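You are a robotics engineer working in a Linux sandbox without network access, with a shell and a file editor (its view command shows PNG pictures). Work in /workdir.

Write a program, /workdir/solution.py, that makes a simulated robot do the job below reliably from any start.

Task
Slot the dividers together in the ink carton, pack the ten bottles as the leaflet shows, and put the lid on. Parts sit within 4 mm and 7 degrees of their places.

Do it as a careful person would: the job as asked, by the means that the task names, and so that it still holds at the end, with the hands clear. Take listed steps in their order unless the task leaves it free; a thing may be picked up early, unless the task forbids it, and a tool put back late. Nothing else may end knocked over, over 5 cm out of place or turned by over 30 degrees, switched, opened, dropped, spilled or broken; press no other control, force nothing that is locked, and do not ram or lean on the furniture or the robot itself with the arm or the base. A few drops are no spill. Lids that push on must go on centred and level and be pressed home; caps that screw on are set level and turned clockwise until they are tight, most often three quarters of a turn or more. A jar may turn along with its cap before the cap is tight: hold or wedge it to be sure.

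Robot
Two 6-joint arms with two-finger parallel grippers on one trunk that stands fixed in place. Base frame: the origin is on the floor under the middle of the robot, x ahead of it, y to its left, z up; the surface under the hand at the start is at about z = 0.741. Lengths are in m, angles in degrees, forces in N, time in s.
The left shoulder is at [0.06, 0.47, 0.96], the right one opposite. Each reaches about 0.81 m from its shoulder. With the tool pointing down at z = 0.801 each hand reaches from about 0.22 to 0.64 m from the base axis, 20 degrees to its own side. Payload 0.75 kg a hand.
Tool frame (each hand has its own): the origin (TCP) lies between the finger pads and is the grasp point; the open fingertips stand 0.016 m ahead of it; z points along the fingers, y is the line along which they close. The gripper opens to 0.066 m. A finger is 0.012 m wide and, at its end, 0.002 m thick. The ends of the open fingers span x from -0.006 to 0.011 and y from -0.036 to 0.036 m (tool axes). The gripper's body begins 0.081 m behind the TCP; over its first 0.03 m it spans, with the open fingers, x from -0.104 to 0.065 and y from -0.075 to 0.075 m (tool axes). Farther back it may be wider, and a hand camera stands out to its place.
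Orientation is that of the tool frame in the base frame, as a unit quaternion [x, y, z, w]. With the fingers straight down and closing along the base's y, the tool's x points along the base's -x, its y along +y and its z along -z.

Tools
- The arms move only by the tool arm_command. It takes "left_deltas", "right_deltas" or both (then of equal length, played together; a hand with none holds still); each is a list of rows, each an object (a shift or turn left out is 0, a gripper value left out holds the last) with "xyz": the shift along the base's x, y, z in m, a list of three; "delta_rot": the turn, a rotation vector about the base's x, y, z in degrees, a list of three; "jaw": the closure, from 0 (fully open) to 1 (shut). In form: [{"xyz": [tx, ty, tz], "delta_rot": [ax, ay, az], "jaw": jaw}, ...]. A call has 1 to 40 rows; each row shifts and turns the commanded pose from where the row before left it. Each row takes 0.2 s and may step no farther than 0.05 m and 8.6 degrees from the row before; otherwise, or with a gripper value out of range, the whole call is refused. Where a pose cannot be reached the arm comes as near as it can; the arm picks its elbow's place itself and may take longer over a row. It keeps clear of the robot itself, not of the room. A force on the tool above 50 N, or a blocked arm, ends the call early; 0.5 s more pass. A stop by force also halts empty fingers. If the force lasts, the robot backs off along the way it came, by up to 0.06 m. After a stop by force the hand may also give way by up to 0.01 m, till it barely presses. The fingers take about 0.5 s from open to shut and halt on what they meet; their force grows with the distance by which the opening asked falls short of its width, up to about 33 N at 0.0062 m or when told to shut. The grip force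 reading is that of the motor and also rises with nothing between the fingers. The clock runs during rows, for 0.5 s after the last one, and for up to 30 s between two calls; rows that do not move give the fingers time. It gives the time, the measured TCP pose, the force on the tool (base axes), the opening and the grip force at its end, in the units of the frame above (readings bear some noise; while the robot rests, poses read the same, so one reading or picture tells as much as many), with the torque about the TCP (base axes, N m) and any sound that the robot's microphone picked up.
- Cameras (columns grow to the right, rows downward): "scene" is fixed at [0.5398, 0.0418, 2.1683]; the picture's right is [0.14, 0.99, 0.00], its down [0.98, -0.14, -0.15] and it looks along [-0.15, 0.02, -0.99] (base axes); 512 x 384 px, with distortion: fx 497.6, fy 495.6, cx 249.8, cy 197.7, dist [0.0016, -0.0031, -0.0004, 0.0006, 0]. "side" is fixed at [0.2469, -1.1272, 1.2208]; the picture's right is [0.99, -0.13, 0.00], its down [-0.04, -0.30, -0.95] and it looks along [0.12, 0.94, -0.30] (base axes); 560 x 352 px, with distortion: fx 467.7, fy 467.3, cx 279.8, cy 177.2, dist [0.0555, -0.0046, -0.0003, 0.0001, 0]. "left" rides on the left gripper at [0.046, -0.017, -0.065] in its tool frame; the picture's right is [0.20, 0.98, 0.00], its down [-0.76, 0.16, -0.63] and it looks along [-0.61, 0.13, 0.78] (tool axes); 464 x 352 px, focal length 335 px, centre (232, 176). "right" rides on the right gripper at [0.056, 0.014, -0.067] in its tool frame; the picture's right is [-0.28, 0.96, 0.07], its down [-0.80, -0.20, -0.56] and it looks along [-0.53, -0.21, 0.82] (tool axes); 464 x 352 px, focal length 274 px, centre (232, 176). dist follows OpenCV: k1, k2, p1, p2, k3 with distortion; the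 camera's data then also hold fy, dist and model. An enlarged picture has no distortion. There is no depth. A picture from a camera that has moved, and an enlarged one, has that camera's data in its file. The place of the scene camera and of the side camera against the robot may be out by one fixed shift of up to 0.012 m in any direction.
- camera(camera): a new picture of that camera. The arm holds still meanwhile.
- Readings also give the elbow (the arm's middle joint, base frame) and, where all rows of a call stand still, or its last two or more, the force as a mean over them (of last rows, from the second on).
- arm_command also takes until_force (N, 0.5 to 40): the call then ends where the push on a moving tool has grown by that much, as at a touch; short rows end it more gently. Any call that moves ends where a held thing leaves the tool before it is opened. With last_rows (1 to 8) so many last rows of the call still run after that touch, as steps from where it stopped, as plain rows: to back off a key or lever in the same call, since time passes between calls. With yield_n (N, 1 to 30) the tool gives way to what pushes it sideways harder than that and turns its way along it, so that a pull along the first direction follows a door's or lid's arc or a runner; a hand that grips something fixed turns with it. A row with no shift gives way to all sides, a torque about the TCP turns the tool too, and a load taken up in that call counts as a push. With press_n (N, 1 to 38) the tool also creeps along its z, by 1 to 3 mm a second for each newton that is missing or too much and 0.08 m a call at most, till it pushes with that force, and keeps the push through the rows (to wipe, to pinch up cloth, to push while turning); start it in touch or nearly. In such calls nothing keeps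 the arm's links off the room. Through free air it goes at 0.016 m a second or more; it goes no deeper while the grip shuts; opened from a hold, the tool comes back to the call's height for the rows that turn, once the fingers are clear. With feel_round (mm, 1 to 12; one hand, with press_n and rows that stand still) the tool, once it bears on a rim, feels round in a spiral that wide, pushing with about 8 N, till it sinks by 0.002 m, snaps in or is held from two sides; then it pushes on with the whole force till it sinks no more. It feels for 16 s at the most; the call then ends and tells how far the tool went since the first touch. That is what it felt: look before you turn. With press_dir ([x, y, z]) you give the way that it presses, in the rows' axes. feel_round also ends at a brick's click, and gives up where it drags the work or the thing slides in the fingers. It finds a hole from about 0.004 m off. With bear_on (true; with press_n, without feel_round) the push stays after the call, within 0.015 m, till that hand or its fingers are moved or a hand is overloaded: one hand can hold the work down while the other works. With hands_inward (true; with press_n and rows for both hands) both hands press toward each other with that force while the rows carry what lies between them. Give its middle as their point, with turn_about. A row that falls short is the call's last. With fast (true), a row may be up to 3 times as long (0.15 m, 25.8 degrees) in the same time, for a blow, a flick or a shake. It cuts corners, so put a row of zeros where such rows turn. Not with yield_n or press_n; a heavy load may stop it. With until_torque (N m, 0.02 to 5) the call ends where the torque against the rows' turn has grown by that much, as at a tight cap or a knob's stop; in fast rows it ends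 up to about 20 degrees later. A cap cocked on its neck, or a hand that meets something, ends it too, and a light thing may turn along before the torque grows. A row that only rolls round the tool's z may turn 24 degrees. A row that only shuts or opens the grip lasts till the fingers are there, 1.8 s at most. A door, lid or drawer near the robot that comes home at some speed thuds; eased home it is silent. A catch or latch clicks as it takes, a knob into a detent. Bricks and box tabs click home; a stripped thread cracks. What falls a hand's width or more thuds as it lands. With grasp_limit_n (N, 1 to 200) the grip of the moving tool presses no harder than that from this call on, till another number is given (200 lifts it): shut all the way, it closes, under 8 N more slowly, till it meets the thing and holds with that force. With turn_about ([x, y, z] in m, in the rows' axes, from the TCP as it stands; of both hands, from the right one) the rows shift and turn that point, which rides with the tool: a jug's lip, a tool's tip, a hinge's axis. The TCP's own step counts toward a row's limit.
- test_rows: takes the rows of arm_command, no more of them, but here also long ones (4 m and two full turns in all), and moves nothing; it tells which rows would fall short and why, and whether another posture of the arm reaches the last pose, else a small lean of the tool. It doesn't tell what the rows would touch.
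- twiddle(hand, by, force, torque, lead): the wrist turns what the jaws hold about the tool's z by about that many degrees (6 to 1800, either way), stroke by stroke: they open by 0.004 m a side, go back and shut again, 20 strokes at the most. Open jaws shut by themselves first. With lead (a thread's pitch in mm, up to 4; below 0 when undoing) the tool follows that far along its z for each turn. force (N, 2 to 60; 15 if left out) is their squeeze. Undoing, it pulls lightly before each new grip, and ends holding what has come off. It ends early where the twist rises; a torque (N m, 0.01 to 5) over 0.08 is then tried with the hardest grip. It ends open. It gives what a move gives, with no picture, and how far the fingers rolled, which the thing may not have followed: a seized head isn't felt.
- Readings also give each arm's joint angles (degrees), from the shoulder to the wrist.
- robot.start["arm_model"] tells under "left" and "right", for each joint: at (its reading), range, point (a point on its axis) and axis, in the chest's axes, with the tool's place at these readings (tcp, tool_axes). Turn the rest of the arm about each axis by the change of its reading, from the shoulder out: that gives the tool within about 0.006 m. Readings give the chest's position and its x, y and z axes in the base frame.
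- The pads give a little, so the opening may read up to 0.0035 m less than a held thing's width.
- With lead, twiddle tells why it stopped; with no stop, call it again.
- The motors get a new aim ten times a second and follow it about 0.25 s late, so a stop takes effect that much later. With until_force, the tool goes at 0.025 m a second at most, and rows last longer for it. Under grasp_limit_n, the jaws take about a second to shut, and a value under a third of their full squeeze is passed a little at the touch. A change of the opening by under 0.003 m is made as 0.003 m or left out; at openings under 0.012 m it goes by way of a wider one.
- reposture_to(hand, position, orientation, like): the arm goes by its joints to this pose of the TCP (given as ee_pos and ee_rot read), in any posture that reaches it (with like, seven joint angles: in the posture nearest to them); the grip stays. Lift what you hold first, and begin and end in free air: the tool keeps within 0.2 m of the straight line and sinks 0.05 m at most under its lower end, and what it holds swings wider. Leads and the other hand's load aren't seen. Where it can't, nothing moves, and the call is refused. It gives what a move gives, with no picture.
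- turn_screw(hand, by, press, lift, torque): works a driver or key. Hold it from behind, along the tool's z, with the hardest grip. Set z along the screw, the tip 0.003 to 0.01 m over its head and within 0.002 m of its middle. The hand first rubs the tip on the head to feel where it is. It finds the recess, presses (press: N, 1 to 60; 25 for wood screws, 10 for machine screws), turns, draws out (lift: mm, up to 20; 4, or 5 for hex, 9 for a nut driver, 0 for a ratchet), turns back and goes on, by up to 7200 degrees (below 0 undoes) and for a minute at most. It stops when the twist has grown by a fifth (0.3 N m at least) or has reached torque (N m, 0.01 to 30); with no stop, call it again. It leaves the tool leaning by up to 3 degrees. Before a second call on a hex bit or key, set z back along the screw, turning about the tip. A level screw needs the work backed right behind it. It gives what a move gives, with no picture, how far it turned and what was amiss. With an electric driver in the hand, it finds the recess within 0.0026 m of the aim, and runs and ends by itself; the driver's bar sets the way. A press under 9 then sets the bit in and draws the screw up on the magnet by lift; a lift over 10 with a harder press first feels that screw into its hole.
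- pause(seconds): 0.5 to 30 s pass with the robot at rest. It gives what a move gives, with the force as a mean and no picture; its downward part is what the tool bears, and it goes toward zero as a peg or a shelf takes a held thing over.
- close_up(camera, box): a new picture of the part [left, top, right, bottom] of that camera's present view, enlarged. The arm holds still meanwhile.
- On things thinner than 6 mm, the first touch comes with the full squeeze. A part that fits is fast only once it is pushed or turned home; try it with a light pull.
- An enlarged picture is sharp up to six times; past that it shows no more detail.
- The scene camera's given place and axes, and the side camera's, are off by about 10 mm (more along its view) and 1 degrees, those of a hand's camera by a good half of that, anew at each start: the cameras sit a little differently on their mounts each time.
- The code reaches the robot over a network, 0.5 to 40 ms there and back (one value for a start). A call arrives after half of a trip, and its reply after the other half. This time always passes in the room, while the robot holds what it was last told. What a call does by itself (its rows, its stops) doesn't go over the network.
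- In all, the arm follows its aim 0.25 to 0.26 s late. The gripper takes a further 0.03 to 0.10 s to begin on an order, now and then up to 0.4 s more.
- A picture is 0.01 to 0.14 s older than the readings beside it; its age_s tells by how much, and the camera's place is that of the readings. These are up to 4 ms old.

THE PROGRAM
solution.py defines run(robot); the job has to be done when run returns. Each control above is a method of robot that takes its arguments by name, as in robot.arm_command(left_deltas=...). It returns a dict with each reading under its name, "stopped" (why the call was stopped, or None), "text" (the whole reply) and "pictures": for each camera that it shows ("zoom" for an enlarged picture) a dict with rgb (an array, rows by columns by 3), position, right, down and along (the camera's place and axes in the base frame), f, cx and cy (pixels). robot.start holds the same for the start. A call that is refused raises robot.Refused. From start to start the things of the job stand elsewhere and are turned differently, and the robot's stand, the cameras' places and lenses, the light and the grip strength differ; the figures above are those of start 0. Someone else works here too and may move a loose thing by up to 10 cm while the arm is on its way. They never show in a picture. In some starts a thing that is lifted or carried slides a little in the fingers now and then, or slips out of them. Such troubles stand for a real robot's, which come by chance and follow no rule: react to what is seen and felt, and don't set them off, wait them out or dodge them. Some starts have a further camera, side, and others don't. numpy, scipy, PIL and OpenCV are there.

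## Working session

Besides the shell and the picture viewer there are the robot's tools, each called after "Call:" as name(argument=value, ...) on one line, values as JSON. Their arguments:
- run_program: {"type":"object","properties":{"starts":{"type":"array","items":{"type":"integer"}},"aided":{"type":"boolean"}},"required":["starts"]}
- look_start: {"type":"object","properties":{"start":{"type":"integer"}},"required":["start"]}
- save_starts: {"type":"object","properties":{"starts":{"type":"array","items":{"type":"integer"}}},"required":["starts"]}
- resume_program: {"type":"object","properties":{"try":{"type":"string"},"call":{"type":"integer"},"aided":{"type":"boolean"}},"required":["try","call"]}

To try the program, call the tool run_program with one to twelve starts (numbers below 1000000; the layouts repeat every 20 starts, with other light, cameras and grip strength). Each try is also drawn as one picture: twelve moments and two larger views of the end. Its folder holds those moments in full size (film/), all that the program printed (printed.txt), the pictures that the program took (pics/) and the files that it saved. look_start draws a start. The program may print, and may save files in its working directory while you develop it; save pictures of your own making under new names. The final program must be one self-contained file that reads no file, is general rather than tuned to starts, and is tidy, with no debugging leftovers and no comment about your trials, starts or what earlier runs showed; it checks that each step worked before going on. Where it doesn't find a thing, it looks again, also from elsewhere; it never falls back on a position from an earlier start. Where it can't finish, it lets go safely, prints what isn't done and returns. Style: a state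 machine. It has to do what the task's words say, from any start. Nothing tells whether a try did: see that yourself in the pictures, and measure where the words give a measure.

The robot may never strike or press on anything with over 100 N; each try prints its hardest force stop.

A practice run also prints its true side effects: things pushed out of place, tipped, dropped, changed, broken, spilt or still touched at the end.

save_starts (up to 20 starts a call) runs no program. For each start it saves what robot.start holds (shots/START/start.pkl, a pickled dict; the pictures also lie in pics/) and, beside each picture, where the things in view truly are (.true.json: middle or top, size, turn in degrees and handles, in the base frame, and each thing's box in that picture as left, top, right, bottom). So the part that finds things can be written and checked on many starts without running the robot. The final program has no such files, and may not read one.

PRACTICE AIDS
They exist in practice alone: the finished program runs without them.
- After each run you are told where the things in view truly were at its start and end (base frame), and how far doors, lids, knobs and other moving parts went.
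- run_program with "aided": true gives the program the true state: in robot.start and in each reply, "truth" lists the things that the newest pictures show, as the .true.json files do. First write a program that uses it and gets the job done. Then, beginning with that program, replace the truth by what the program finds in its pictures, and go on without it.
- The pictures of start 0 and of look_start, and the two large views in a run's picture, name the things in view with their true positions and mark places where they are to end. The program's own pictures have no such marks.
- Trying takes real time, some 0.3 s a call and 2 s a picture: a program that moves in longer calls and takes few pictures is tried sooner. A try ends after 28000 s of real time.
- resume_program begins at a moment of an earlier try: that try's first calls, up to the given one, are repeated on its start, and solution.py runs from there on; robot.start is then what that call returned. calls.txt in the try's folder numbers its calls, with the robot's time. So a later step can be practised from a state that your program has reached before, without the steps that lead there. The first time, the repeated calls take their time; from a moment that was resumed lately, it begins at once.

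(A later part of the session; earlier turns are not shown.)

Call:
run_program(starts=[600,601,608,611,614,615,616,617,602,605,609,613])

```text
start 600: the program ran to its end; ended at 815 s after 597 calls; force stops 0; side effects: none; picture: runs/035_start600/film.png
truly, at the start (base frame, m): ink carton middle [0.364, 0.111, 0.773], turned 127.0 degrees; long divider middle [0.363, 0.404, 0.778], turned 99.0 degrees; short divider middle [0.223, 0.381, 0.778], turned 99.0 degrees; short divider middle [0.254, 0.407, 0.778], turned 100.0 degrees; short divider middle [0.293, 0.392, 0.778], turned 99.0 degrees; short divider middle [0.328, 0.398, 0.778], turned 99.0 degrees; ink bottle middle [0.543, 0.066, 0.784], turned -74.0 degrees; ink bottle middle [0.256, -0.331, 0.784], turned 19.0 degrees; ink bottle middle [0.332, -0.07, 0.784], turned -104.0 degrees; ink bottle middle [0.424, -0.113, 0.784], turned -79.0 degrees; ink bottle middle [0.53, -0.238, 0.784], turned 69.0 degrees; ink bottle middle [0.437, -0.214, 0.784], turned -76.0 degrees; ink bottle middle [0.534, -0.125, 0.784], turned -100.0 degrees; ink bottle middle [0.355, -0.122, 0.784], turned -165.0 degrees; ink bottle middle [0.252, -0.251, 0.784], turned -95.0 degrees; ink bottle middle [0.382, -0.339, 0.784], turned -117.0 degrees
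truly, at the end (base frame, m): ink carton middle [0.348, 0.029, 0.773], turned -150.0 degrees; long divider middle [0.348, 0.029, 0.774], turned -150.0 degrees; short divider middle [0.368, 0.04, 0.774], turned -60.0 degrees; short divider middle [0.33, 0.019, 0.774], turned 120.0 degrees; short divider middle [0.292, -0.004, 0.774], turned 120.0 degrees; short divider middle [0.405, 0.061, 0.774], turned 121.0 degrees; ink bottle middle [0.434, 0.053, 0.787], turned -54.0 degrees; ink bottle middle [0.374, 0.071, 0.787], turned -31.0 degrees; ink bottle middle [0.36, 0.011, 0.787], turned -94.0 degrees; ink bottle middle [0.322, -0.01, 0.787], turned -39.0 degrees; ink bottle middle [0.3, 0.027, 0.787], turned 98.0 degrees; ink bottle middle [0.397, 0.031, 0.787], turned -36.0 degrees; ink bottle middle [0.413, 0.092, 0.787], turned -80.0 degrees; ink bottle middle [0.337, 0.048, 0.787], turned -145.0 degrees; ink bottle middle [0.285, -0.033, 0.787], turned -76.0 degrees; ink bottle middle [0.262, 0.005, 0.787], turned -67.0 degrees
The carton is packed and its lid is on.

start 601: the program ran to its end; ended at 904 s after 642 calls; force stops 0; side effects: none; picture: runs/035_start601/film.png
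truly, at the start (base frame, m): ink carton middle [0.481, 0.105, 0.76], turned 44.0 degrees; long divider middle [0.495, 0.354, 0.765], turned -97.0 degrees; short divider middle [0.359, 0.369, 0.765], turned 83.0 degrees; short divider middle [0.393, 0.366, 0.765], turned 83.0 degrees; short divider middle [0.427, 0.362, 0.765], turned 83.0 degrees; short divider middle [0.461, 0.358, 0.765], turned 83.0 degrees; ink bottle middle [0.434, -0.041, 0.771], turned -58.0 degrees; ink bottle middle [0.467, -0.173, 0.771], turned -138.0 degrees; ink bottle middle [0.636, -0.056, 0.771], turned -37.0 degrees; ink bottle middle [0.336, 0.191, 0.771], turned -95.0 degrees; ink bottle middle [0.547, -0.412, 0.771], turned 179.0 degrees; ink bottle middle [0.341, 0.009, 0.771], turned 54.0 degrees; ink bottle middle [0.521, -0.024, 0.771], turned -76.0 degrees; ink bottle middle [0.609, -0.291, 0.771], turned 94.0 degrees; ink bottle middle [0.634, 0.219, 0.771], turned -69.0 degrees; ink bottle middle [0.394, -0.204, 0.771], turned -36.0 degrees
truly, at the end (base frame, m): ink carton middle [0.337, 0.037, 0.76], turned -89.0 degrees; long divider middle [0.337, 0.036, 0.761], turned -90.0 degrees; short divider middle [0.338, 0.015, 0.761], turned -179.0 degrees; short divider middle [0.337, 0.057, 0.761], turned -180.0 degrees; short divider middle [0.338, -0.026, 0.761], turned -180.0 degrees; short divider middle [0.337, 0.099, 0.761], turned -179.0 degrees; ink bottle middle [0.357, 0.12, 0.774], turned -58.0 degrees; ink bottle middle [0.358, 0.078, 0.774], turned 165.0 degrees; ink bottle middle [0.316, 0.036, 0.774], turned -9.0 degrees; ink bottle middle [0.317, -0.046, 0.774], turned -105.0 degrees; ink bottle middle [0.359, -0.006, 0.774], turned -140.0 degrees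; ink bottle middle [0.316, 0.078, 0.774], turned 35.0 degrees; ink bottle middle [0.316, 0.119, 0.774], turned -75.0 degrees; ink bottle middle [0.359, 0.037, 0.774], turned 124.0 degrees; ink bottle middle [0.36, -0.048, 0.774], turned -138.0 degrees; ink bottle middle [0.317, -0.006, 0.774], turned -35.0 degrees
Setback: the right arm stopped: stopped in row 4 (right hand): the held thing left the tool; the commanded pose is now the measured one.
The carton is packed and its lid is on.

start 608: the program ran to its end; ended at 845 s after 588 calls; force stops 0; side effects: none; picture: runs/035_start608/film.png
truly, at the start (base frame, m): ink carton middle [0.546, 0.006, 0.768], turned -94.0 degrees; long divider middle [0.44, 0.219, 0.773], turned 60.0 degrees; short divider middle [0.316, 0.289, 0.773], turned -120.0 degrees; short divider middle [0.347, 0.272, 0.773], turned 60.0 degrees; short divider middle [0.378, 0.254, 0.773], turned 60.0 degrees; short divider middle [0.409, 0.236, 0.773], turned 60.0 degrees; ink bottle middle [0.553, -0.271, 0.779], turned 39.0 degrees; ink bottle middle [0.428, -0.035, 0.779], turned 11.0 degrees; ink bottle middle [0.302, -0.118, 0.779], turned 88.0 degrees; ink bottle middle [0.349, -0.259, 0.779], turned 169.0 degrees; ink bottle middle [0.394, 0.043, 0.779], turned 178.0 degrees; ink bottle middle [0.479, -0.161, 0.779], turned 81.0 degrees; ink bottle middle [0.328, -0.003, 0.779], turned 77.0 degrees; ink bottle middle [0.423, -0.259, 0.779], turned -161.0 degrees; ink bottle middle [0.416, -0.183, 0.779], turned -150.0 degrees; ink bottle middle [0.431, -0.114, 0.779], turned -29.0 degrees
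truly, at the end (base frame, m): ink carton middle [0.312, 0.043, 0.768], turned -88.0 degrees; long divider middle [0.312, 0.043, 0.769], turned 91.0 degrees; short divider middle [0.311, 0.065, 0.769], turned 2.0 degrees; short divider middle [0.312, 0.022, 0.769], turned -178.0 degrees; short divider middle [0.314, -0.022, 0.769], turned -179.0 degrees; short divider middle [0.311, 0.108, 0.769], turned -179.0 degrees; ink bottle middle [0.288, 0.087, 0.783], turned 60.0 degrees; ink bottle middle [0.288, 0.128, 0.783], turned 1.0 degrees; ink bottle middle [0.334, 0.045, 0.783], turned 80.0 degrees; ink bottle middle [0.293, -0.044, 0.783], turned -178.0 degrees; ink bottle middle [0.335, -0.001, 0.783], turned 179.0 degrees; ink bottle middle [0.332, 0.087, 0.783], turned 82.0 degrees; ink bottle middle [0.332, 0.13, 0.783], turned 88.0 degrees; ink bottle middle [0.29, 0.043, 0.783], turned -151.0 degrees; ink bottle middle [0.291, -0.001, 0.783], turned -139.0 degrees; ink bottle middle [0.337, -0.043, 0.783], turned -20.0 degrees
The carton is packed and its lid is on.

start 611: the program ran to its end; ended at 906 s after 613 calls; force stops 0; side effects: none; picture: runs/035_start611/film.png
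truly, at the start (base frame, m): ink carton middle [0.485, 0.207, 0.768], turned 53.0 degrees; long divider middle [0.349, 0.41, 0.772], turned 91.0 degrees; short divider middle [0.215, 0.408, 0.772], turned 91.0 degrees; short divider middle [0.249, 0.409, 0.772], turned 91.0 degrees; short divider middle [0.282, 0.409, 0.772], turned 91.0 degrees; short divider middle [0.316, 0.41, 0.772], turned 91.0 degrees; ink bottle middle [0.565, -0.346, 0.778], turned 44.0 degrees; ink bottle middle [0.347, 0.176, 0.778], turned 80.0 degrees; ink bottle middle [0.526, -0.206, 0.778], turned 177.0 degrees; ink bottle middle [0.29, -0.018, 0.778], turned 8.0 degrees; ink bottle middle [0.305, -0.307, 0.778], turned 54.0 degrees; ink bottle middle [0.359, -0.185, 0.778], turned 135.0 degrees; ink bottle middle [0.302, -0.098, 0.778], turned 38.0 degrees; ink bottle middle [0.299, 0.039, 0.778], turned -4.0 degrees; ink bottle middle [0.44, -0.127, 0.778], turned -129.0 degrees; ink bottle middle [0.294, 0.164, 0.778], turned -175.0 degrees
truly, at the end (base frame, m): ink carton middle [0.338, 0.02, 0.768], turned 30.0 degrees; long divider middle [0.337, 0.021, 0.769], turned 30.0 degrees; short divider middle [0.32, 0.01, 0.769], turned -61.0 degrees; short divider middle [0.355, 0.03, 0.769], turned -60.0 degrees; short divider middle [0.284, -0.01, 0.769], turned 120.0 degrees; short divider middle [0.391, 0.051, 0.769], turned 120.0 degrees; ink bottle middle [0.384, 0.023, 0.782], turned 104.0 degrees; ink bottle middle [0.42, 0.043, 0.782], turned 112.0 degrees; ink bottle middle [0.328, 0.039, 0.782], turned -143.0 degrees; ink bottle middle [0.314, -0.018, 0.782], turned 19.0 degrees; ink bottle middle [0.257, -0.003, 0.782], turned 85.0 degrees; ink bottle middle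 [0.364, 0.058, 0.782], turned 115.0 degrees; ink bottle middle [0.399, 0.078, 0.782], turned 88.0 degrees; ink bottle middle [0.348, 0.003, 0.782], turned -44.0 degrees; ink bottle middle [0.293, 0.017, 0.782], turned -118.0 degrees; ink bottle middle [0.278, -0.039, 0.782], turned 135.0 degrees
The carton is packed and its lid is on.

start 614: the program ran to its end; ended at 783 s after 590 calls; force stops 0; side effects: none; picture: runs/035_start614/film.png
truly, at the start (base frame, m): ink carton middle [0.446, 0.028, 0.768], turned -85.0 degrees; long divider middle [0.403, 0.359, 0.773], turned 123.0 degrees; short divider middle [0.288, 0.285, 0.773], turned 123.0 degrees; short divider middle [0.317, 0.303, 0.773], turned 123.0 degrees; short divider middle [0.346, 0.322, 0.773], turned 123.0 degrees; short divider middle [0.374, 0.34, 0.773], turned 123.0 degrees; ink bottle middle [0.447, -0.169, 0.779], turned -138.0 degrees; ink bottle middle [0.297, -0.385, 0.779], turned 131.0 degrees; ink bottle middle [0.464, -0.328, 0.779], turned 54.0 degrees; ink bottle middle [0.393, -0.15, 0.779], turned -86.0 degrees; ink bottle middle [0.29, -0.03, 0.779], turned 24.0 degrees; ink bottle middle [0.587, -0.121, 0.779], turned -98.0 degrees; ink bottle middle [0.304, 0.165, 0.779], turned 136.0 degrees; ink bottle middle [0.341, -0.258, 0.779], turned -59.0 degrees; ink bottle middle [0.51, -0.241, 0.779], turned 174.0 degrees; ink bottle middle [0.554, 0.051, 0.779], turned 70.0 degrees
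truly, at the end (base frame, m): ink carton middle [0.357, 0.023, 0.768], turned -150.0 degrees; long divider middle [0.357, 0.024, 0.769], turned -149.0 degrees; short divider middle [0.339, 0.013, 0.769], turned 120.0 degrees; short divider middle [0.375, 0.034, 0.769], turned 119.0 degrees; short divider middle [0.304, -0.009, 0.769], turned 122.0 degrees; short divider middle [0.411, 0.056, 0.769], turned 119.0 degrees; ink bottle middle [0.405, 0.027, 0.782], turned -97.0 degrees; ink bottle middle [0.383, 0.064, 0.782], turned -88.0 degrees; ink bottle middle [0.347, 0.042, 0.782], turned 114.0 degrees; ink bottle middle [0.312, 0.021, 0.782], turned -56.0 degrees; ink bottle middle [0.276, -0.002, 0.782], turned 25.0 degrees; ink bottle middle [0.419, 0.084, 0.782], turned -98.0 degrees; ink bottle middle [0.44, 0.051, 0.782], turned 157.0 degrees; ink bottle middle [0.368, 0.005, 0.782], turned -8.0 degrees; ink bottle middle [0.333, -0.016, 0.782], turned -135.0 degrees; ink bottle middle [0.297, -0.038, 0.782], turned 51.0 degrees
The carton is packed and its lid is on.

start 615: the program ran to its end; ended at 872 s after 619 calls; force stops 0; side effects: none; picture: runs/035_start615/film.png
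truly, at the start (base frame, m): ink carton middle [0.479, 0.028, 0.761], turned 163.0 degrees; long divider middle [0.507, 0.223, 0.765], turned 115.0 degrees; short divider middle [0.385, 0.165, 0.765], turned 116.0 degrees; short divider middle [0.416, 0.18, 0.765], turned 115.0 degrees; short divider middle [0.446, 0.194, 0.765], turned 115.0 degrees; short divider middle [0.476, 0.209, 0.765], turned -66.0 degrees; ink bottle middle [0.326, -0.151, 0.771], turned -138.0 degrees; ink bottle middle [0.399, -0.319, 0.771], turned -68.0 degrees; ink bottle middle [0.418, -0.127, 0.771], turned -161.0 degrees; ink bottle middle [0.539, -0.288, 0.771], turned -15.0 degrees; ink bottle middle [0.339, -0.021, 0.771], turned 26.0 degrees; ink bottle middle [0.612, -0.421, 0.771], turned -106.0 degrees; ink bottle middle [0.389, -0.411, 0.771], turned 39.0 degrees; ink bottle middle [0.489, -0.383, 0.771], turned -170.0 degrees; ink bottle middle [0.491, -0.112, 0.771], turned 6.0 degrees; ink bottle middle [0.595, -0.127, 0.771], turned -100.0 degrees
truly, at the end (base frame, m): ink carton middle [0.428, 0.07, 0.761], turned -150.0 degrees; long divider middle [0.428, 0.07, 0.761], turned -150.0 degrees; short divider middle [0.446, 0.08, 0.761], turned 120.0 degrees; short divider middle [0.411, 0.06, 0.761], turned 121.0 degrees; short divider middle [0.481, 0.101, 0.762], turned 120.0 degrees; short divider middle [0.374, 0.039, 0.761], turned -60.0 degrees; ink bottle middle [0.509, 0.092, 0.775], turned -78.0 degrees; ink bottle middle [0.473, 0.074, 0.775], turned 82.0 degrees; ink bottle middle [0.44, 0.053, 0.775], turned -102.0 degrees; ink bottle middle [0.402, 0.033, 0.775], turned 45.0 degrees; ink bottle middle [0.346, 0.048, 0.775], turned 36.0 degrees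; ink bottle middle [0.49, 0.13, 0.775], turned 14.0 degrees; ink bottle middle [0.453, 0.109, 0.775], turned -170.0 degrees; ink bottle middle [0.419, 0.088, 0.775], turned -40.0 degrees; ink bottle middle [0.382, 0.068, 0.775], turned 36.0 degrees; ink bottle middle [0.368, 0.011, 0.775], turned -60.0 degrees
The carton is packed and its lid is on.

start 616: the program ran to its end; ended at 908 s after 661 calls; force stops 0; side effects: none; picture: runs/035_start616/film.png
truly, at the start (base frame, m): ink carton middle [0.42, 0.185, 0.76], turned -62.0 degrees; long divider middle [0.419, 0.459, 0.765], turned 69.0 degrees; short divider middle [0.293, 0.509, 0.765], turned 69.0 degrees; short divider middle [0.324, 0.496, 0.765], turned 69.0 degrees; short divider middle [0.356, 0.484, 0.765], turned 69.0 degrees; short divider middle [0.387, 0.472, 0.765], turned 69.0 degrees; ink bottle middle [0.34, -0.346, 0.77], turned -152.0 degrees; ink bottle middle [0.389, -0.062, 0.77], turned -93.0 degrees; ink bottle middle [0.284, -0.112, 0.77], turned -12.0 degrees; ink bottle middle [0.392, -0.174, 0.77], turned -5.0 degrees; ink bottle middle [0.512, -0.016, 0.77], turned -55.0 degrees; ink bottle middle [0.612, -0.122, 0.77], turned -159.0 degrees; ink bottle middle [0.314, 0.052, 0.77], turned 23.0 degrees; ink bottle middle [0.337, -0.073, 0.77], turned -121.0 degrees; ink bottle middle [0.526, -0.175, 0.77], turned -35.0 degrees; ink bottle middle [0.489, -0.358, 0.77], turned 139.0 degrees
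truly, at the end (base frame, m): ink carton middle [0.302, 0.061, 0.76], turned -89.0 degrees; long divider middle [0.302, 0.062, 0.761], turned -89.0 degrees; short divider middle [0.302, 0.083, 0.761], turned 2.0 degrees; short divider middle [0.302, 0.042, 0.761], turned 3.0 degrees; short divider middle [0.302, 0.001, 0.761], turned 5.0 degrees; short divider middle [0.301, 0.124, 0.761], turned -1.0 degrees; ink bottle middle [0.281, 0.104, 0.774], turned 149.0 degrees; ink bottle middle [0.282, 0.143, 0.774], turned 9.0 degrees; ink bottle middle [0.282, 0.06, 0.774], turned -31.0 degrees; ink bottle middle [0.282, 0.021, 0.774], turned 5.0 degrees; ink bottle middle [0.281, -0.021, 0.774], turned -64.0 degrees; ink bottle middle [0.323, 0.104, 0.774], turned -139.0 degrees; ink bottle middle [0.322, 0.143, 0.774], turned 17.0 degrees; ink bottle middle [0.323, 0.063, 0.774], turned -132.0 degrees; ink bottle middle [0.323, 0.024, 0.774], turned -17.0 degrees; ink bottle middle [0.326, -0.016, 0.774], turned -179.0 degrees
Setback: the right arm stopped: stopped in row 1 (right hand): the held thing left the tool; the commanded pose is now the measured one.
The carton is packed and its lid is on.

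start 617: the program ran to its end; ended at 885 s after 612 calls; force stops 0; side effects: none; picture: runs/035_start617/film.png
truly, at the start (base frame, m): ink carton middle [0.517, 0.184, 0.771], turned 14.0 degrees; long divider middle [0.421, 0.426, 0.776], turned 67.0 degrees; short divider middle [0.298, 0.477, 0.776], turned 67.0 degrees; short divider middle [0.329, 0.464, 0.776], turned 67.0 degrees; short divider middle [0.36, 0.451, 0.776], turned -113.0 degrees; short divider middle [0.39, 0.438, 0.776], turned 67.0 degrees; ink bottle middle [0.429, -0.368, 0.782], turned 173.0 degrees; ink bottle middle [0.494, -0.112, 0.782], turned 128.0 degrees; ink bottle middle [0.473, -0.183, 0.782], turned 27.0 degrees; ink bottle middle [0.423, 0.002, 0.782], turned 84.0 degrees; ink bottle middle [0.34, -0.026, 0.782], turned -63.0 degrees; ink bottle middle [0.277, -0.356, 0.782], turned 75.0 degrees; ink bottle middle [0.584, -0.254, 0.782], turned 147.0 degrees; ink bottle middle [0.302, -0.197, 0.782], turned -129.0 degrees; ink bottle middle [0.293, -0.094, 0.782], turned -167.0 degrees; ink bottle middle [0.383, -0.408, 0.782], turned -28.0 degrees
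truly, at the end (base frame, m): ink carton middle [0.306, 0.044, 0.771], turned -89.0 degrees; long divider middle [0.305, 0.043, 0.772], turned -89.0 degrees; short divider middle [0.306, 0.023, 0.772], turned -178.0 degrees; short divider middle [0.305, 0.064, 0.772], turned 1.0 degrees; short divider middle [0.306, -0.018, 0.772], turned -179.0 degrees; short divider middle [0.304, 0.105, 0.772], turned 1.0 degrees; ink bottle middle [0.285, 0.086, 0.785], turned -157.0 degrees; ink bottle middle [0.326, 0.128, 0.785], turned -152.0 degrees; ink bottle middle [0.327, 0.045, 0.785], turned 47.0 degrees; ink bottle middle [0.329, -0.039, 0.785], turned 84.0 degrees; ink bottle middle [0.286, 0.002, 0.785], turned -83.0 degrees; ink bottle middle [0.327, 0.086, 0.785], turned 175.0 degrees; ink bottle middle [0.283, 0.126, 0.785], turned 177.0 degrees; ink bottle middle [0.285, 0.044, 0.785], turned -140.0 degrees; ink bottle middle [0.327, 0.004, 0.785], turned -176.0 degrees; ink bottle middle [0.287, -0.037, 0.785], turned 12.0 degrees
The carton is packed and its lid is on.

start 602: the program ran to its end; ended at 879 s after 601 calls; force stops 0; side effects: none; picture: runs/035_start602/film.png
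truly, at the start (base frame, m): ink carton middle [0.409, 0.069, 0.774], turned -111.0 degrees; long divider middle [0.37, 0.396, 0.779], turned 113.0 degrees; short divider middle [0.238, 0.34, 0.779], turned 112.0 degrees; short divider middle [0.271, 0.354, 0.779], turned 113.0 degrees; short divider middle [0.304, 0.368, 0.779], turned 113.0 degrees; short divider middle [0.337, 0.382, 0.779], turned 113.0 degrees; ink bottle middle [0.412, -0.17, 0.785], turned -10.0 degrees; ink bottle middle [0.475, -0.305, 0.785], turned -176.0 degrees; ink bottle middle [0.267, -0.402, 0.785], turned 58.0 degrees; ink bottle middle [0.252, -0.115, 0.785], turned -37.0 degrees; ink bottle middle [0.249, 0.149, 0.785], turned 111.0 degrees; ink bottle middle [0.349, -0.146, 0.785], turned 51.0 degrees; ink bottle middle [0.494, -0.051, 0.785], turned 115.0 degrees; ink bottle middle [0.3, 0.047, 0.785], turned 96.0 degrees; ink bottle middle [0.291, -0.258, 0.785], turned 119.0 degrees; ink bottle middle [0.221, 0.032, 0.785], turned -168.0 degrees
truly, at the end (base frame, m): ink carton middle [0.353, 0.008, 0.774], turned 29.0 degrees; long divider middle [0.354, 0.008, 0.775], turned -150.0 degrees; short divider middle [0.373, 0.019, 0.775], turned 119.0 degrees; short divider middle [0.334, -0.003, 0.775], turned 120.0 degrees; short divider middle [0.296, -0.025, 0.775], turned 118.0 degrees; short divider middle [0.411, 0.041, 0.775], turned 120.0 degrees; ink bottle middle [0.402, 0.011, 0.789], turned 31.0 degrees; ink bottle middle [0.38, 0.049, 0.789], turned -106.0 degrees; ink bottle middle [0.304, 0.006, 0.789], turned -26.0 degrees; ink bottle middle [0.288, -0.054, 0.789], turned 141.0 degrees; ink bottle middle [0.42, 0.071, 0.789], turned 103.0 degrees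; ink bottle middle [0.441, 0.032, 0.789], turned 144.0 degrees; ink bottle middle [0.366, -0.011, 0.789], turned 137.0 degrees; ink bottle middle [0.266, -0.017, 0.789], turned 149.0 degrees; ink bottle middle [0.325, -0.032, 0.789], turned -176.0 degrees; carton lid middle [0.353, 0.008, 0.828], turned 29.0 degrees
The carton is packed and its lid is on.

start 605: the program ran to its end; ended at 1045 s after 742 calls; force stops 0; side effects: none; picture: runs/035_start605/film.png
truly, at the start (base frame, m): ink carton middle [0.508, 0.197, 0.763], turned -3.0 degrees; long divider middle [0.458, 0.456, 0.768], turned 64.0 degrees; short divider middle [0.331, 0.517, 0.768], turned -116.0 degrees; short divider middle [0.363, 0.502, 0.768], turned 64.0 degrees; short divider middle [0.395, 0.487, 0.768], turned 64.0 degrees; short divider middle [0.427, 0.471, 0.768], turned 64.0 degrees; ink bottle middle [0.461, -0.198, 0.774], turned 30.0 degrees; ink bottle middle [0.634, 0.015, 0.774], turned -45.0 degrees; ink bottle middle [0.667, -0.182, 0.774], turned -175.0 degrees; ink bottle middle [0.451, -0.346, 0.774], turned -56.0 degrees; ink bottle middle [0.345, 0.164, 0.774], turned -137.0 degrees; ink bottle middle [0.66, -0.05, 0.774], turned 163.0 degrees; ink bottle middle [0.457, 0.029, 0.774], turned -50.0 degrees; ink bottle middle [0.372, -0.172, 0.774], turned 91.0 degrees; ink bottle middle [0.375, -0.009, 0.774], turned 94.0 degrees; ink bottle middle [0.362, -0.226, 0.774], turned -152.0 degrees
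truly, at the end (base frame, m): ink carton middle [0.443, 0.126, 0.763], turned 31.0 degrees; long divider middle [0.443, 0.126, 0.764], turned 31.0 degrees; short divider middle [0.424, 0.115, 0.764], turned 122.0 degrees; short divider middle [0.461, 0.137, 0.764], turned -59.0 degrees; short divider middle [0.387, 0.093, 0.764], turned -60.0 degrees; short divider middle [0.498, 0.159, 0.764], turned -59.0 degrees; ink bottle middle [0.506, 0.189, 0.778], turned 80.0 degrees; ink bottle middle [0.491, 0.13, 0.778], turned -135.0 degrees; ink bottle middle [0.453, 0.108, 0.778], turned -126.0 degrees; ink bottle middle [0.381, 0.064, 0.778], turned 35.0 degrees; ink bottle middle [0.395, 0.121, 0.778], turned -96.0 degrees; ink bottle middle [0.47, 0.167, 0.778], turned -87.0 degrees; ink bottle middle [0.528, 0.151, 0.778], turned -20.0 degrees; ink bottle middle [0.431, 0.143, 0.778], turned 52.0 degrees; ink bottle middle [0.416, 0.083, 0.778], turned 145.0 degrees; ink bottle middle [0.357, 0.101, 0.778], turned 7.0 degrees
The carton is packed and its lid is on.

start 609: the program did not end by itself; ended at 156 s after 64 calls; force stops 0; side effects: none; picture: runs/035_start609/film.png
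truly, at the start (base frame, m): ink carton middle [0.401, 0.13, 0.767], turned -6.0 degrees; long divider middle [0.467, 0.289, 0.772], turned 78.0 degrees; short divider middle [0.333, 0.316, 0.772], turned 79.0 degrees; short divider middle [0.366, 0.309, 0.772], turned 79.0 degrees; short divider middle [0.4, 0.302, 0.772], turned 79.0 degrees; short divider middle [0.433, 0.296, 0.772], turned 79.0 degrees; ink bottle middle [0.318, -0.184, 0.777], turned 2.0 degrees; ink bottle middle [0.268, -0.272, 0.777], turned -175.0 degrees; ink bottle middle [0.551, 0.083, 0.777], turned 23.0 degrees; ink bottle middle [0.321, -0.054, 0.777], turned 152.0 degrees; ink bottle middle [0.486, -0.279, 0.777], turned 44.0 degrees; ink bottle middle [0.257, -0.14, 0.777], turned 69.0 degrees; ink bottle middle [0.427, -0.144, 0.777], turned -149.0 degrees; ink bottle middle [0.414, 0.017, 0.777], turned 34.0 degrees; ink bottle middle [0.259, -0.219, 0.777], turned 87.0 degrees; ink bottle middle [0.263, 0.018, 0.777], turned 5.0 degrees
truly, at the end (base frame, m): ink carton middle [0.401, 0.13, 0.767], turned -6.0 degrees; long divider middle [0.467, 0.289, 0.772], turned 78.0 degrees; short divider middle [0.333, 0.316, 0.772], turned 79.0 degrees; short divider middle [0.366, 0.309, 0.772], turned 79.0 degrees; short divider middle [0.4, 0.302, 0.772], turned 79.0 degrees; short divider middle [0.433, 0.296, 0.772], turned 79.0 degrees; ink bottle middle [0.318, -0.184, 0.777], turned 2.0 degrees; ink bottle middle [0.268, -0.272, 0.777], turned -175.0 degrees; ink bottle middle [0.551, 0.083, 0.777], turned 23.0 degrees; ink bottle middle [0.264, -0.029, 0.754], turned -113.0 degrees; ink bottle middle [0.486, -0.279, 0.777], turned 44.0 degrees; ink bottle middle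 [0.257, -0.14, 0.777], turned 69.0 degrees; ink bottle middle [0.427, -0.144, 0.777], turned -149.0 degrees; ink bottle middle [0.414, 0.017, 0.777], turned 34.0 degrees; ink bottle middle [0.259, -0.219, 0.777], turned 87.0 degrees; ink bottle middle [0.263, 0.018, 0.777], turned 5.0 degrees
Setback: the right arm stopped: stopped in row 4 (right hand): the held thing left the tool; the commanded pose is now the measured one.

start 613: the program ran to its end; ended at 866 s after 598 calls; force stops 0; side effects: none; picture: runs/035_start613/film.png
truly, at the start (base frame, m): ink carton middle [0.392, 0.036, 0.78], turned -97.0 degrees; long divider middle [0.337, 0.302, 0.785], turned 78.0 degrees; short divider middle [0.197, 0.332, 0.785], turned 78.0 degrees; short divider middle [0.232, 0.325, 0.785], turned 78.0 degrees; short divider middle [0.267, 0.317, 0.785], turned 78.0 degrees; short divider middle [0.302, 0.31, 0.785], turned 78.0 degrees; ink bottle middle [0.351, -0.208, 0.791], turned 98.0 degrees; ink bottle middle [0.366, -0.4, 0.791], turned -11.0 degrees; ink bottle middle [0.54, -0.043, 0.791], turned -41.0 degrees; ink bottle middle [0.436, -0.159, 0.791], turned 4.0 degrees; ink bottle middle [0.463, -0.324, 0.791], turned 136.0 degrees; ink bottle middle [0.287, -0.267, 0.791], turned -45.0 degrees; ink bottle middle [0.407, -0.246, 0.791], turned -79.0 degrees; ink bottle middle [0.264, -0.008, 0.791], turned 32.0 degrees; ink bottle middle [0.455, -0.556, 0.791], turned 171.0 degrees; ink bottle middle [0.532, -0.204, 0.791], turned -142.0 degrees
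truly, at the end (base frame, m): ink carton middle [0.329, 0.011, 0.78], turned -150.0 degrees; long divider middle [0.33, 0.012, 0.781], turned -150.0 degrees; short divider middle [0.349, 0.023, 0.781], turned 121.0 degrees; short divider middle [0.311, 0.001, 0.781], turned 120.0 degrees; short divider middle [0.272, -0.021, 0.781], turned 121.0 degrees; short divider middle [0.386, 0.044, 0.781], turned 121.0 degrees; ink bottle middle [0.394, 0.072, 0.795], turned -175.0 degrees; ink bottle middle [0.379, 0.016, 0.795], turned 58.0 degrees; ink bottle middle [0.319, 0.033, 0.795], turned 9.0 degrees; ink bottle middle [0.282, 0.011, 0.795], turned 24.0 degrees; ink bottle middle [0.302, -0.028, 0.795], turned -174.0 degrees; ink bottle middle [0.356, 0.054, 0.795], turned -5.0 degrees; ink bottle middle [0.417, 0.036, 0.795], turned -19.0 degrees; ink bottle middle [0.34, -0.008, 0.795], turned 83.0 degrees; ink bottle middle [0.265, -0.051, 0.795], turned -110.0 degrees; ink bottle middle [0.242, -0.012, 0.795], turned -100.0 degrees
The carton is packed and its lid is on.
```

```bash
cd /workdir/runs/035_start609 && ls -la --time-style=full-iso . && cat printed.txt && tail -15 calls.txt | cut -c1-250; ls -la --time-style=full-iso pics | tail -8; ls -la --time-style=full-iso ../035_start6*/printed.txt
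```

```text
total 1244
drwxr-xr-x   4 agent agent    4096 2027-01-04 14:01:52.900902116 +0000 .
drwxr-xr-x 108 agent agent    4096 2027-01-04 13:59:14.836693280 +0000 ..
-rw-r--r--   1 agent agent    1325 1970-01-01 00:00:00.000000000 +0000 calls.txt
drwxr-xr-x   2 agent agent    4096 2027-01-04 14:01:52.800700832 +0000 film
-rw-r--r--   1 agent agent 1133428 1970-01-01 00:00:00.000000000 +0000 film.png
drwxr-xr-x   2 agent agent    4096 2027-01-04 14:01:42.414892681 +0000 pics
-rw-r--r--   1 agent agent     137 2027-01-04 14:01:35.140699987 +0000 printed.txt
-rw-r--r--   1 agent agent  111637 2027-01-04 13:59:08.580603530 +0000 solution.py
Setback: the right arm stopped: stopped in row 4 (right hand): the held thing left the tool; the commanded pose is now the measured one.
50 145.3 s arm_command
51 146.4 s arm_command
52 148.3 s arm_command
53 149.4 s arm_command
54 155.6 s arm_command
55 155.6 s close_up
56 155.6 s close_up
57 155.6 s close_up
58 155.7 s close_up
59 155.7 s close_up
60 155.7 s close_up
61 155.7 s close_up
62 155.7 s close_up
63 155.8 s close_up
64 155.8 s close_up
-rw-r--r-- 1 agent agent    199 1970-01-01 00:00:00.000000000 +0000 079_zoom.json
-rw-r--r-- 1 agent agent 235295 1970-01-01 00:00:00.000000000 +0000 079_zoom.png
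-rw-r--r-- 1 agent agent    199 1970-01-01 00:00:00.000000000 +0000 080_zoom.json
-rw-r--r-- 1 agent agent 230615 1970-01-01 00:00:00.000000000 +0000 080_zoom.png
-rw-r--r-- 1 agent agent    200 1970-01-01 00:00:00.000000000 +0000 081_zoom.json
-rw-r--r-- 1 agent agent 223946 1970-01-01 00:00:00.000000000 +0000 081_zoom.png
-rw-r--r-- 1 agent agent    197 1970-01-01 00:00:00.000000000 +0000 082_zoom.json
-rw-r--r-- 1 agent agent 269866 1970-01-01 00:00:00.000000000 +0000 082_zoom.png
-rw-r--r-- 1 agent agent  40 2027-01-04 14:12:12.428730454 +0000 ../035_start600/printed.txt
-rw-r--r-- 1 agent agent 177 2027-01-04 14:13:07.381641109 +0000 ../035_start601/printed.txt
-rw-r--r-- 1 agent agent  40 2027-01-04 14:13:14.309070292 +0000 ../035_start602/printed.txt
-rw-r--r-- 1 agent agent  40 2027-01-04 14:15:20.100739426 +0000 ../035_start605/printed.txt
-rw-r--r-- 1 agent agent  40 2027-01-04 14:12:28.756731234 +0000 ../035_start608/printed.txt
-rw-r--r-- 1 agent agent 137 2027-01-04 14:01:35.140699987 +0000 ../035_start609/printed.txt
-rw-r--r-- 1 agent agent  40 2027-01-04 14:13:01.956732821 +0000 ../035_start611/printed.txt
-rw-r--r-- 1 agent agent  40 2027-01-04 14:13:26.542456251 +0000 ../035_start613/printed.txt
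-rw-r--r-- 1 agent agent  40 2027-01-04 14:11:12.433053793 +0000 ../035_start614/printed.txt
-rw-r--r-- 1 agent agent  40 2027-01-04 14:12:09.369738375 +0000 ../035_start615/printed.txt
-rw-r--r-- 1 agent agent 177 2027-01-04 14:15:33.337149490 +0000 ../035_start616/printed.txt
-rw-r--r-- 1 agent agent  40 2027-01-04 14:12:37.081391479 +0000 ../035_start617/printed.txt
```

View /workdir/runs/035_start609/film.png

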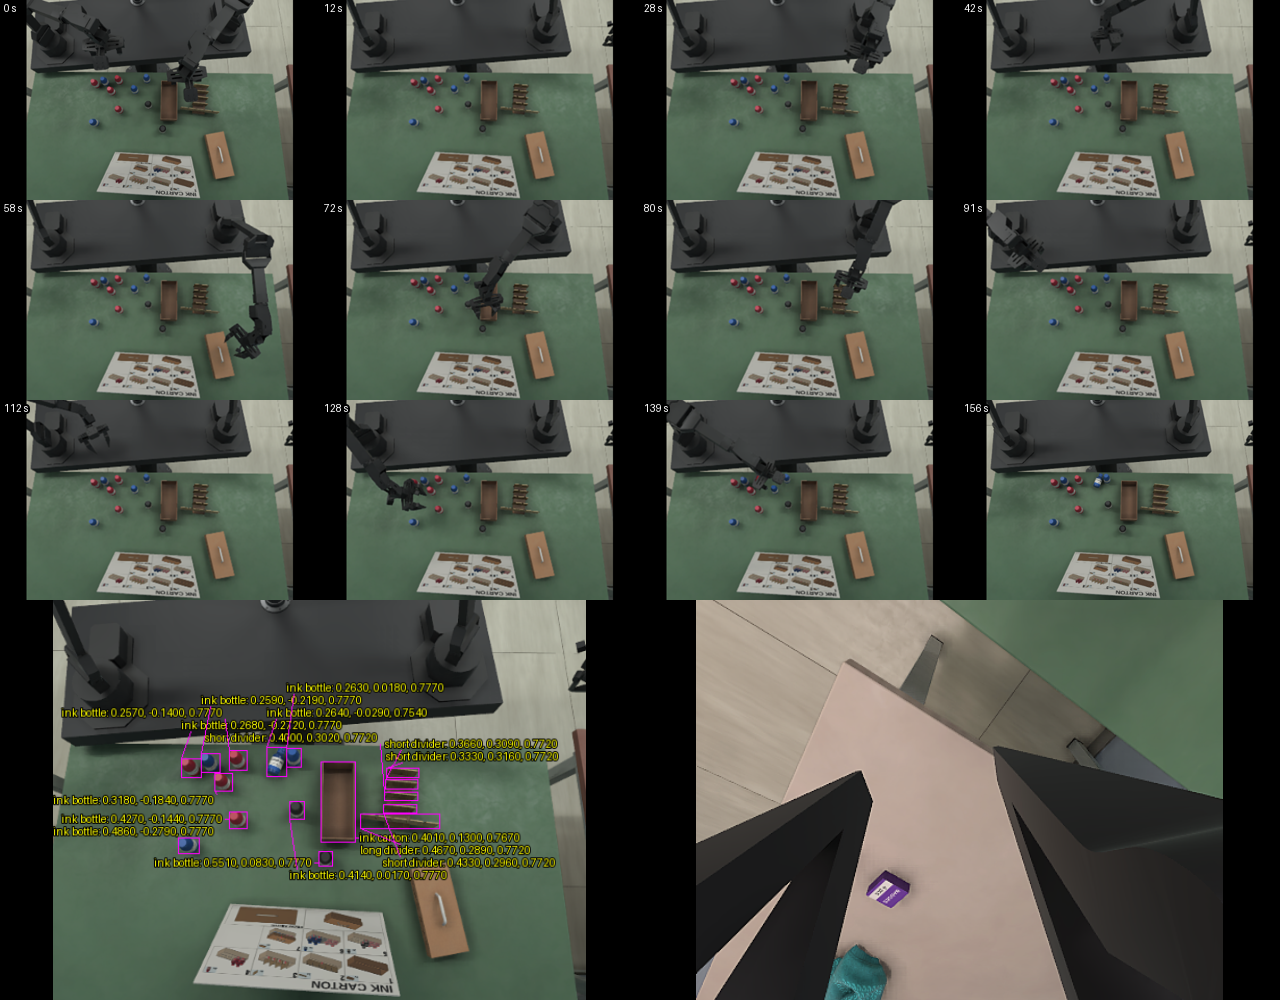

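```bash
free -m; cat /sys/fs/cgroup/memory.max /sys/fs/cgroup/memory.events /sys/fs/cgroup/memory.peak 2>&1; dmesg 2>&1 | tail -20; ulimit -a; nproc; df -h /workdir /tmp; cat /workdir/runs/035_start609/pics/082_zoom.json; ls /workdir/runs/035_start609/pics | head -30
```

```text
               total        used        free      shared  buff/cache   available
Mem:            3984         342        3579          13         291        3642
Swap:              0           0           0
cat: /sys/fs/cgroup/memory.max: No such file or directory
cat: /sys/fs/cgroup/memory.events: No such file or directory
cat: /sys/fs/cgroup/memory.peak: No such file or directory
bash: line 491: dmesg: command not found
real-time non-blocking time  (microseconds, -R) unlimited
core file size              (blocks, -c) 0
data seg size               (kbytes, -d) unlimited
scheduling priority                 (-e) 0
file size                   (blocks, -f) unlimited
pending signals                     (-i) 15873
max locked memory           (kbytes, -l) 8192
max memory size             (kbytes, -m) unlimited
open files                          (-n) 20000
pipe size                (512 bytes, -p) 8
POSIX message queues         (bytes, -q) 819200
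real-time priority                  (-r) 0
stack size                  (kbytes, -s) 8192
cpu time                   (seconds, -t) unlimited
max user processes                  (-u) 15873
virtual memory              (kbytes, -v) unlimited
file locks                          (-x) unlimited
2
Filesystem      Size  Used Avail Use% Mounted on
/dev/vda        252G   14G   68G  17% /
/dev/vda        252G   14G   68G  17% /
{"position": [0.6413, 0.0579, 1.7857], "right": [0.0866, 0.9962, 0.0], "down": [0.9695, -0.0842, -0.2301], "along": [-0.2293, 0.0199, -0.9732], "f": 370.6, "cx": 254.5, "cy": 193.3, "age_s": 0.099}000_left.json
000_left.png
000_right.json
000_right.png
000_scene.json
000_scene.png
000_side.json
000_side.png
005_zoom.json
005_zoom.png
006_zoom.json
006_zoom.png
007_zoom.json
007_zoom.png
008_zoom.json
008_zoom.png
009_zoom.json
009_zoom.png
010_zoom.json
010_zoom.png
011_zoom.json
011_zoom.png
012_zoom.json
012_zoom.png
013_zoom.json
013_zoom.png
014_zoom.json
014_zoom.png
017_zoom.json
017_zoom.png
```

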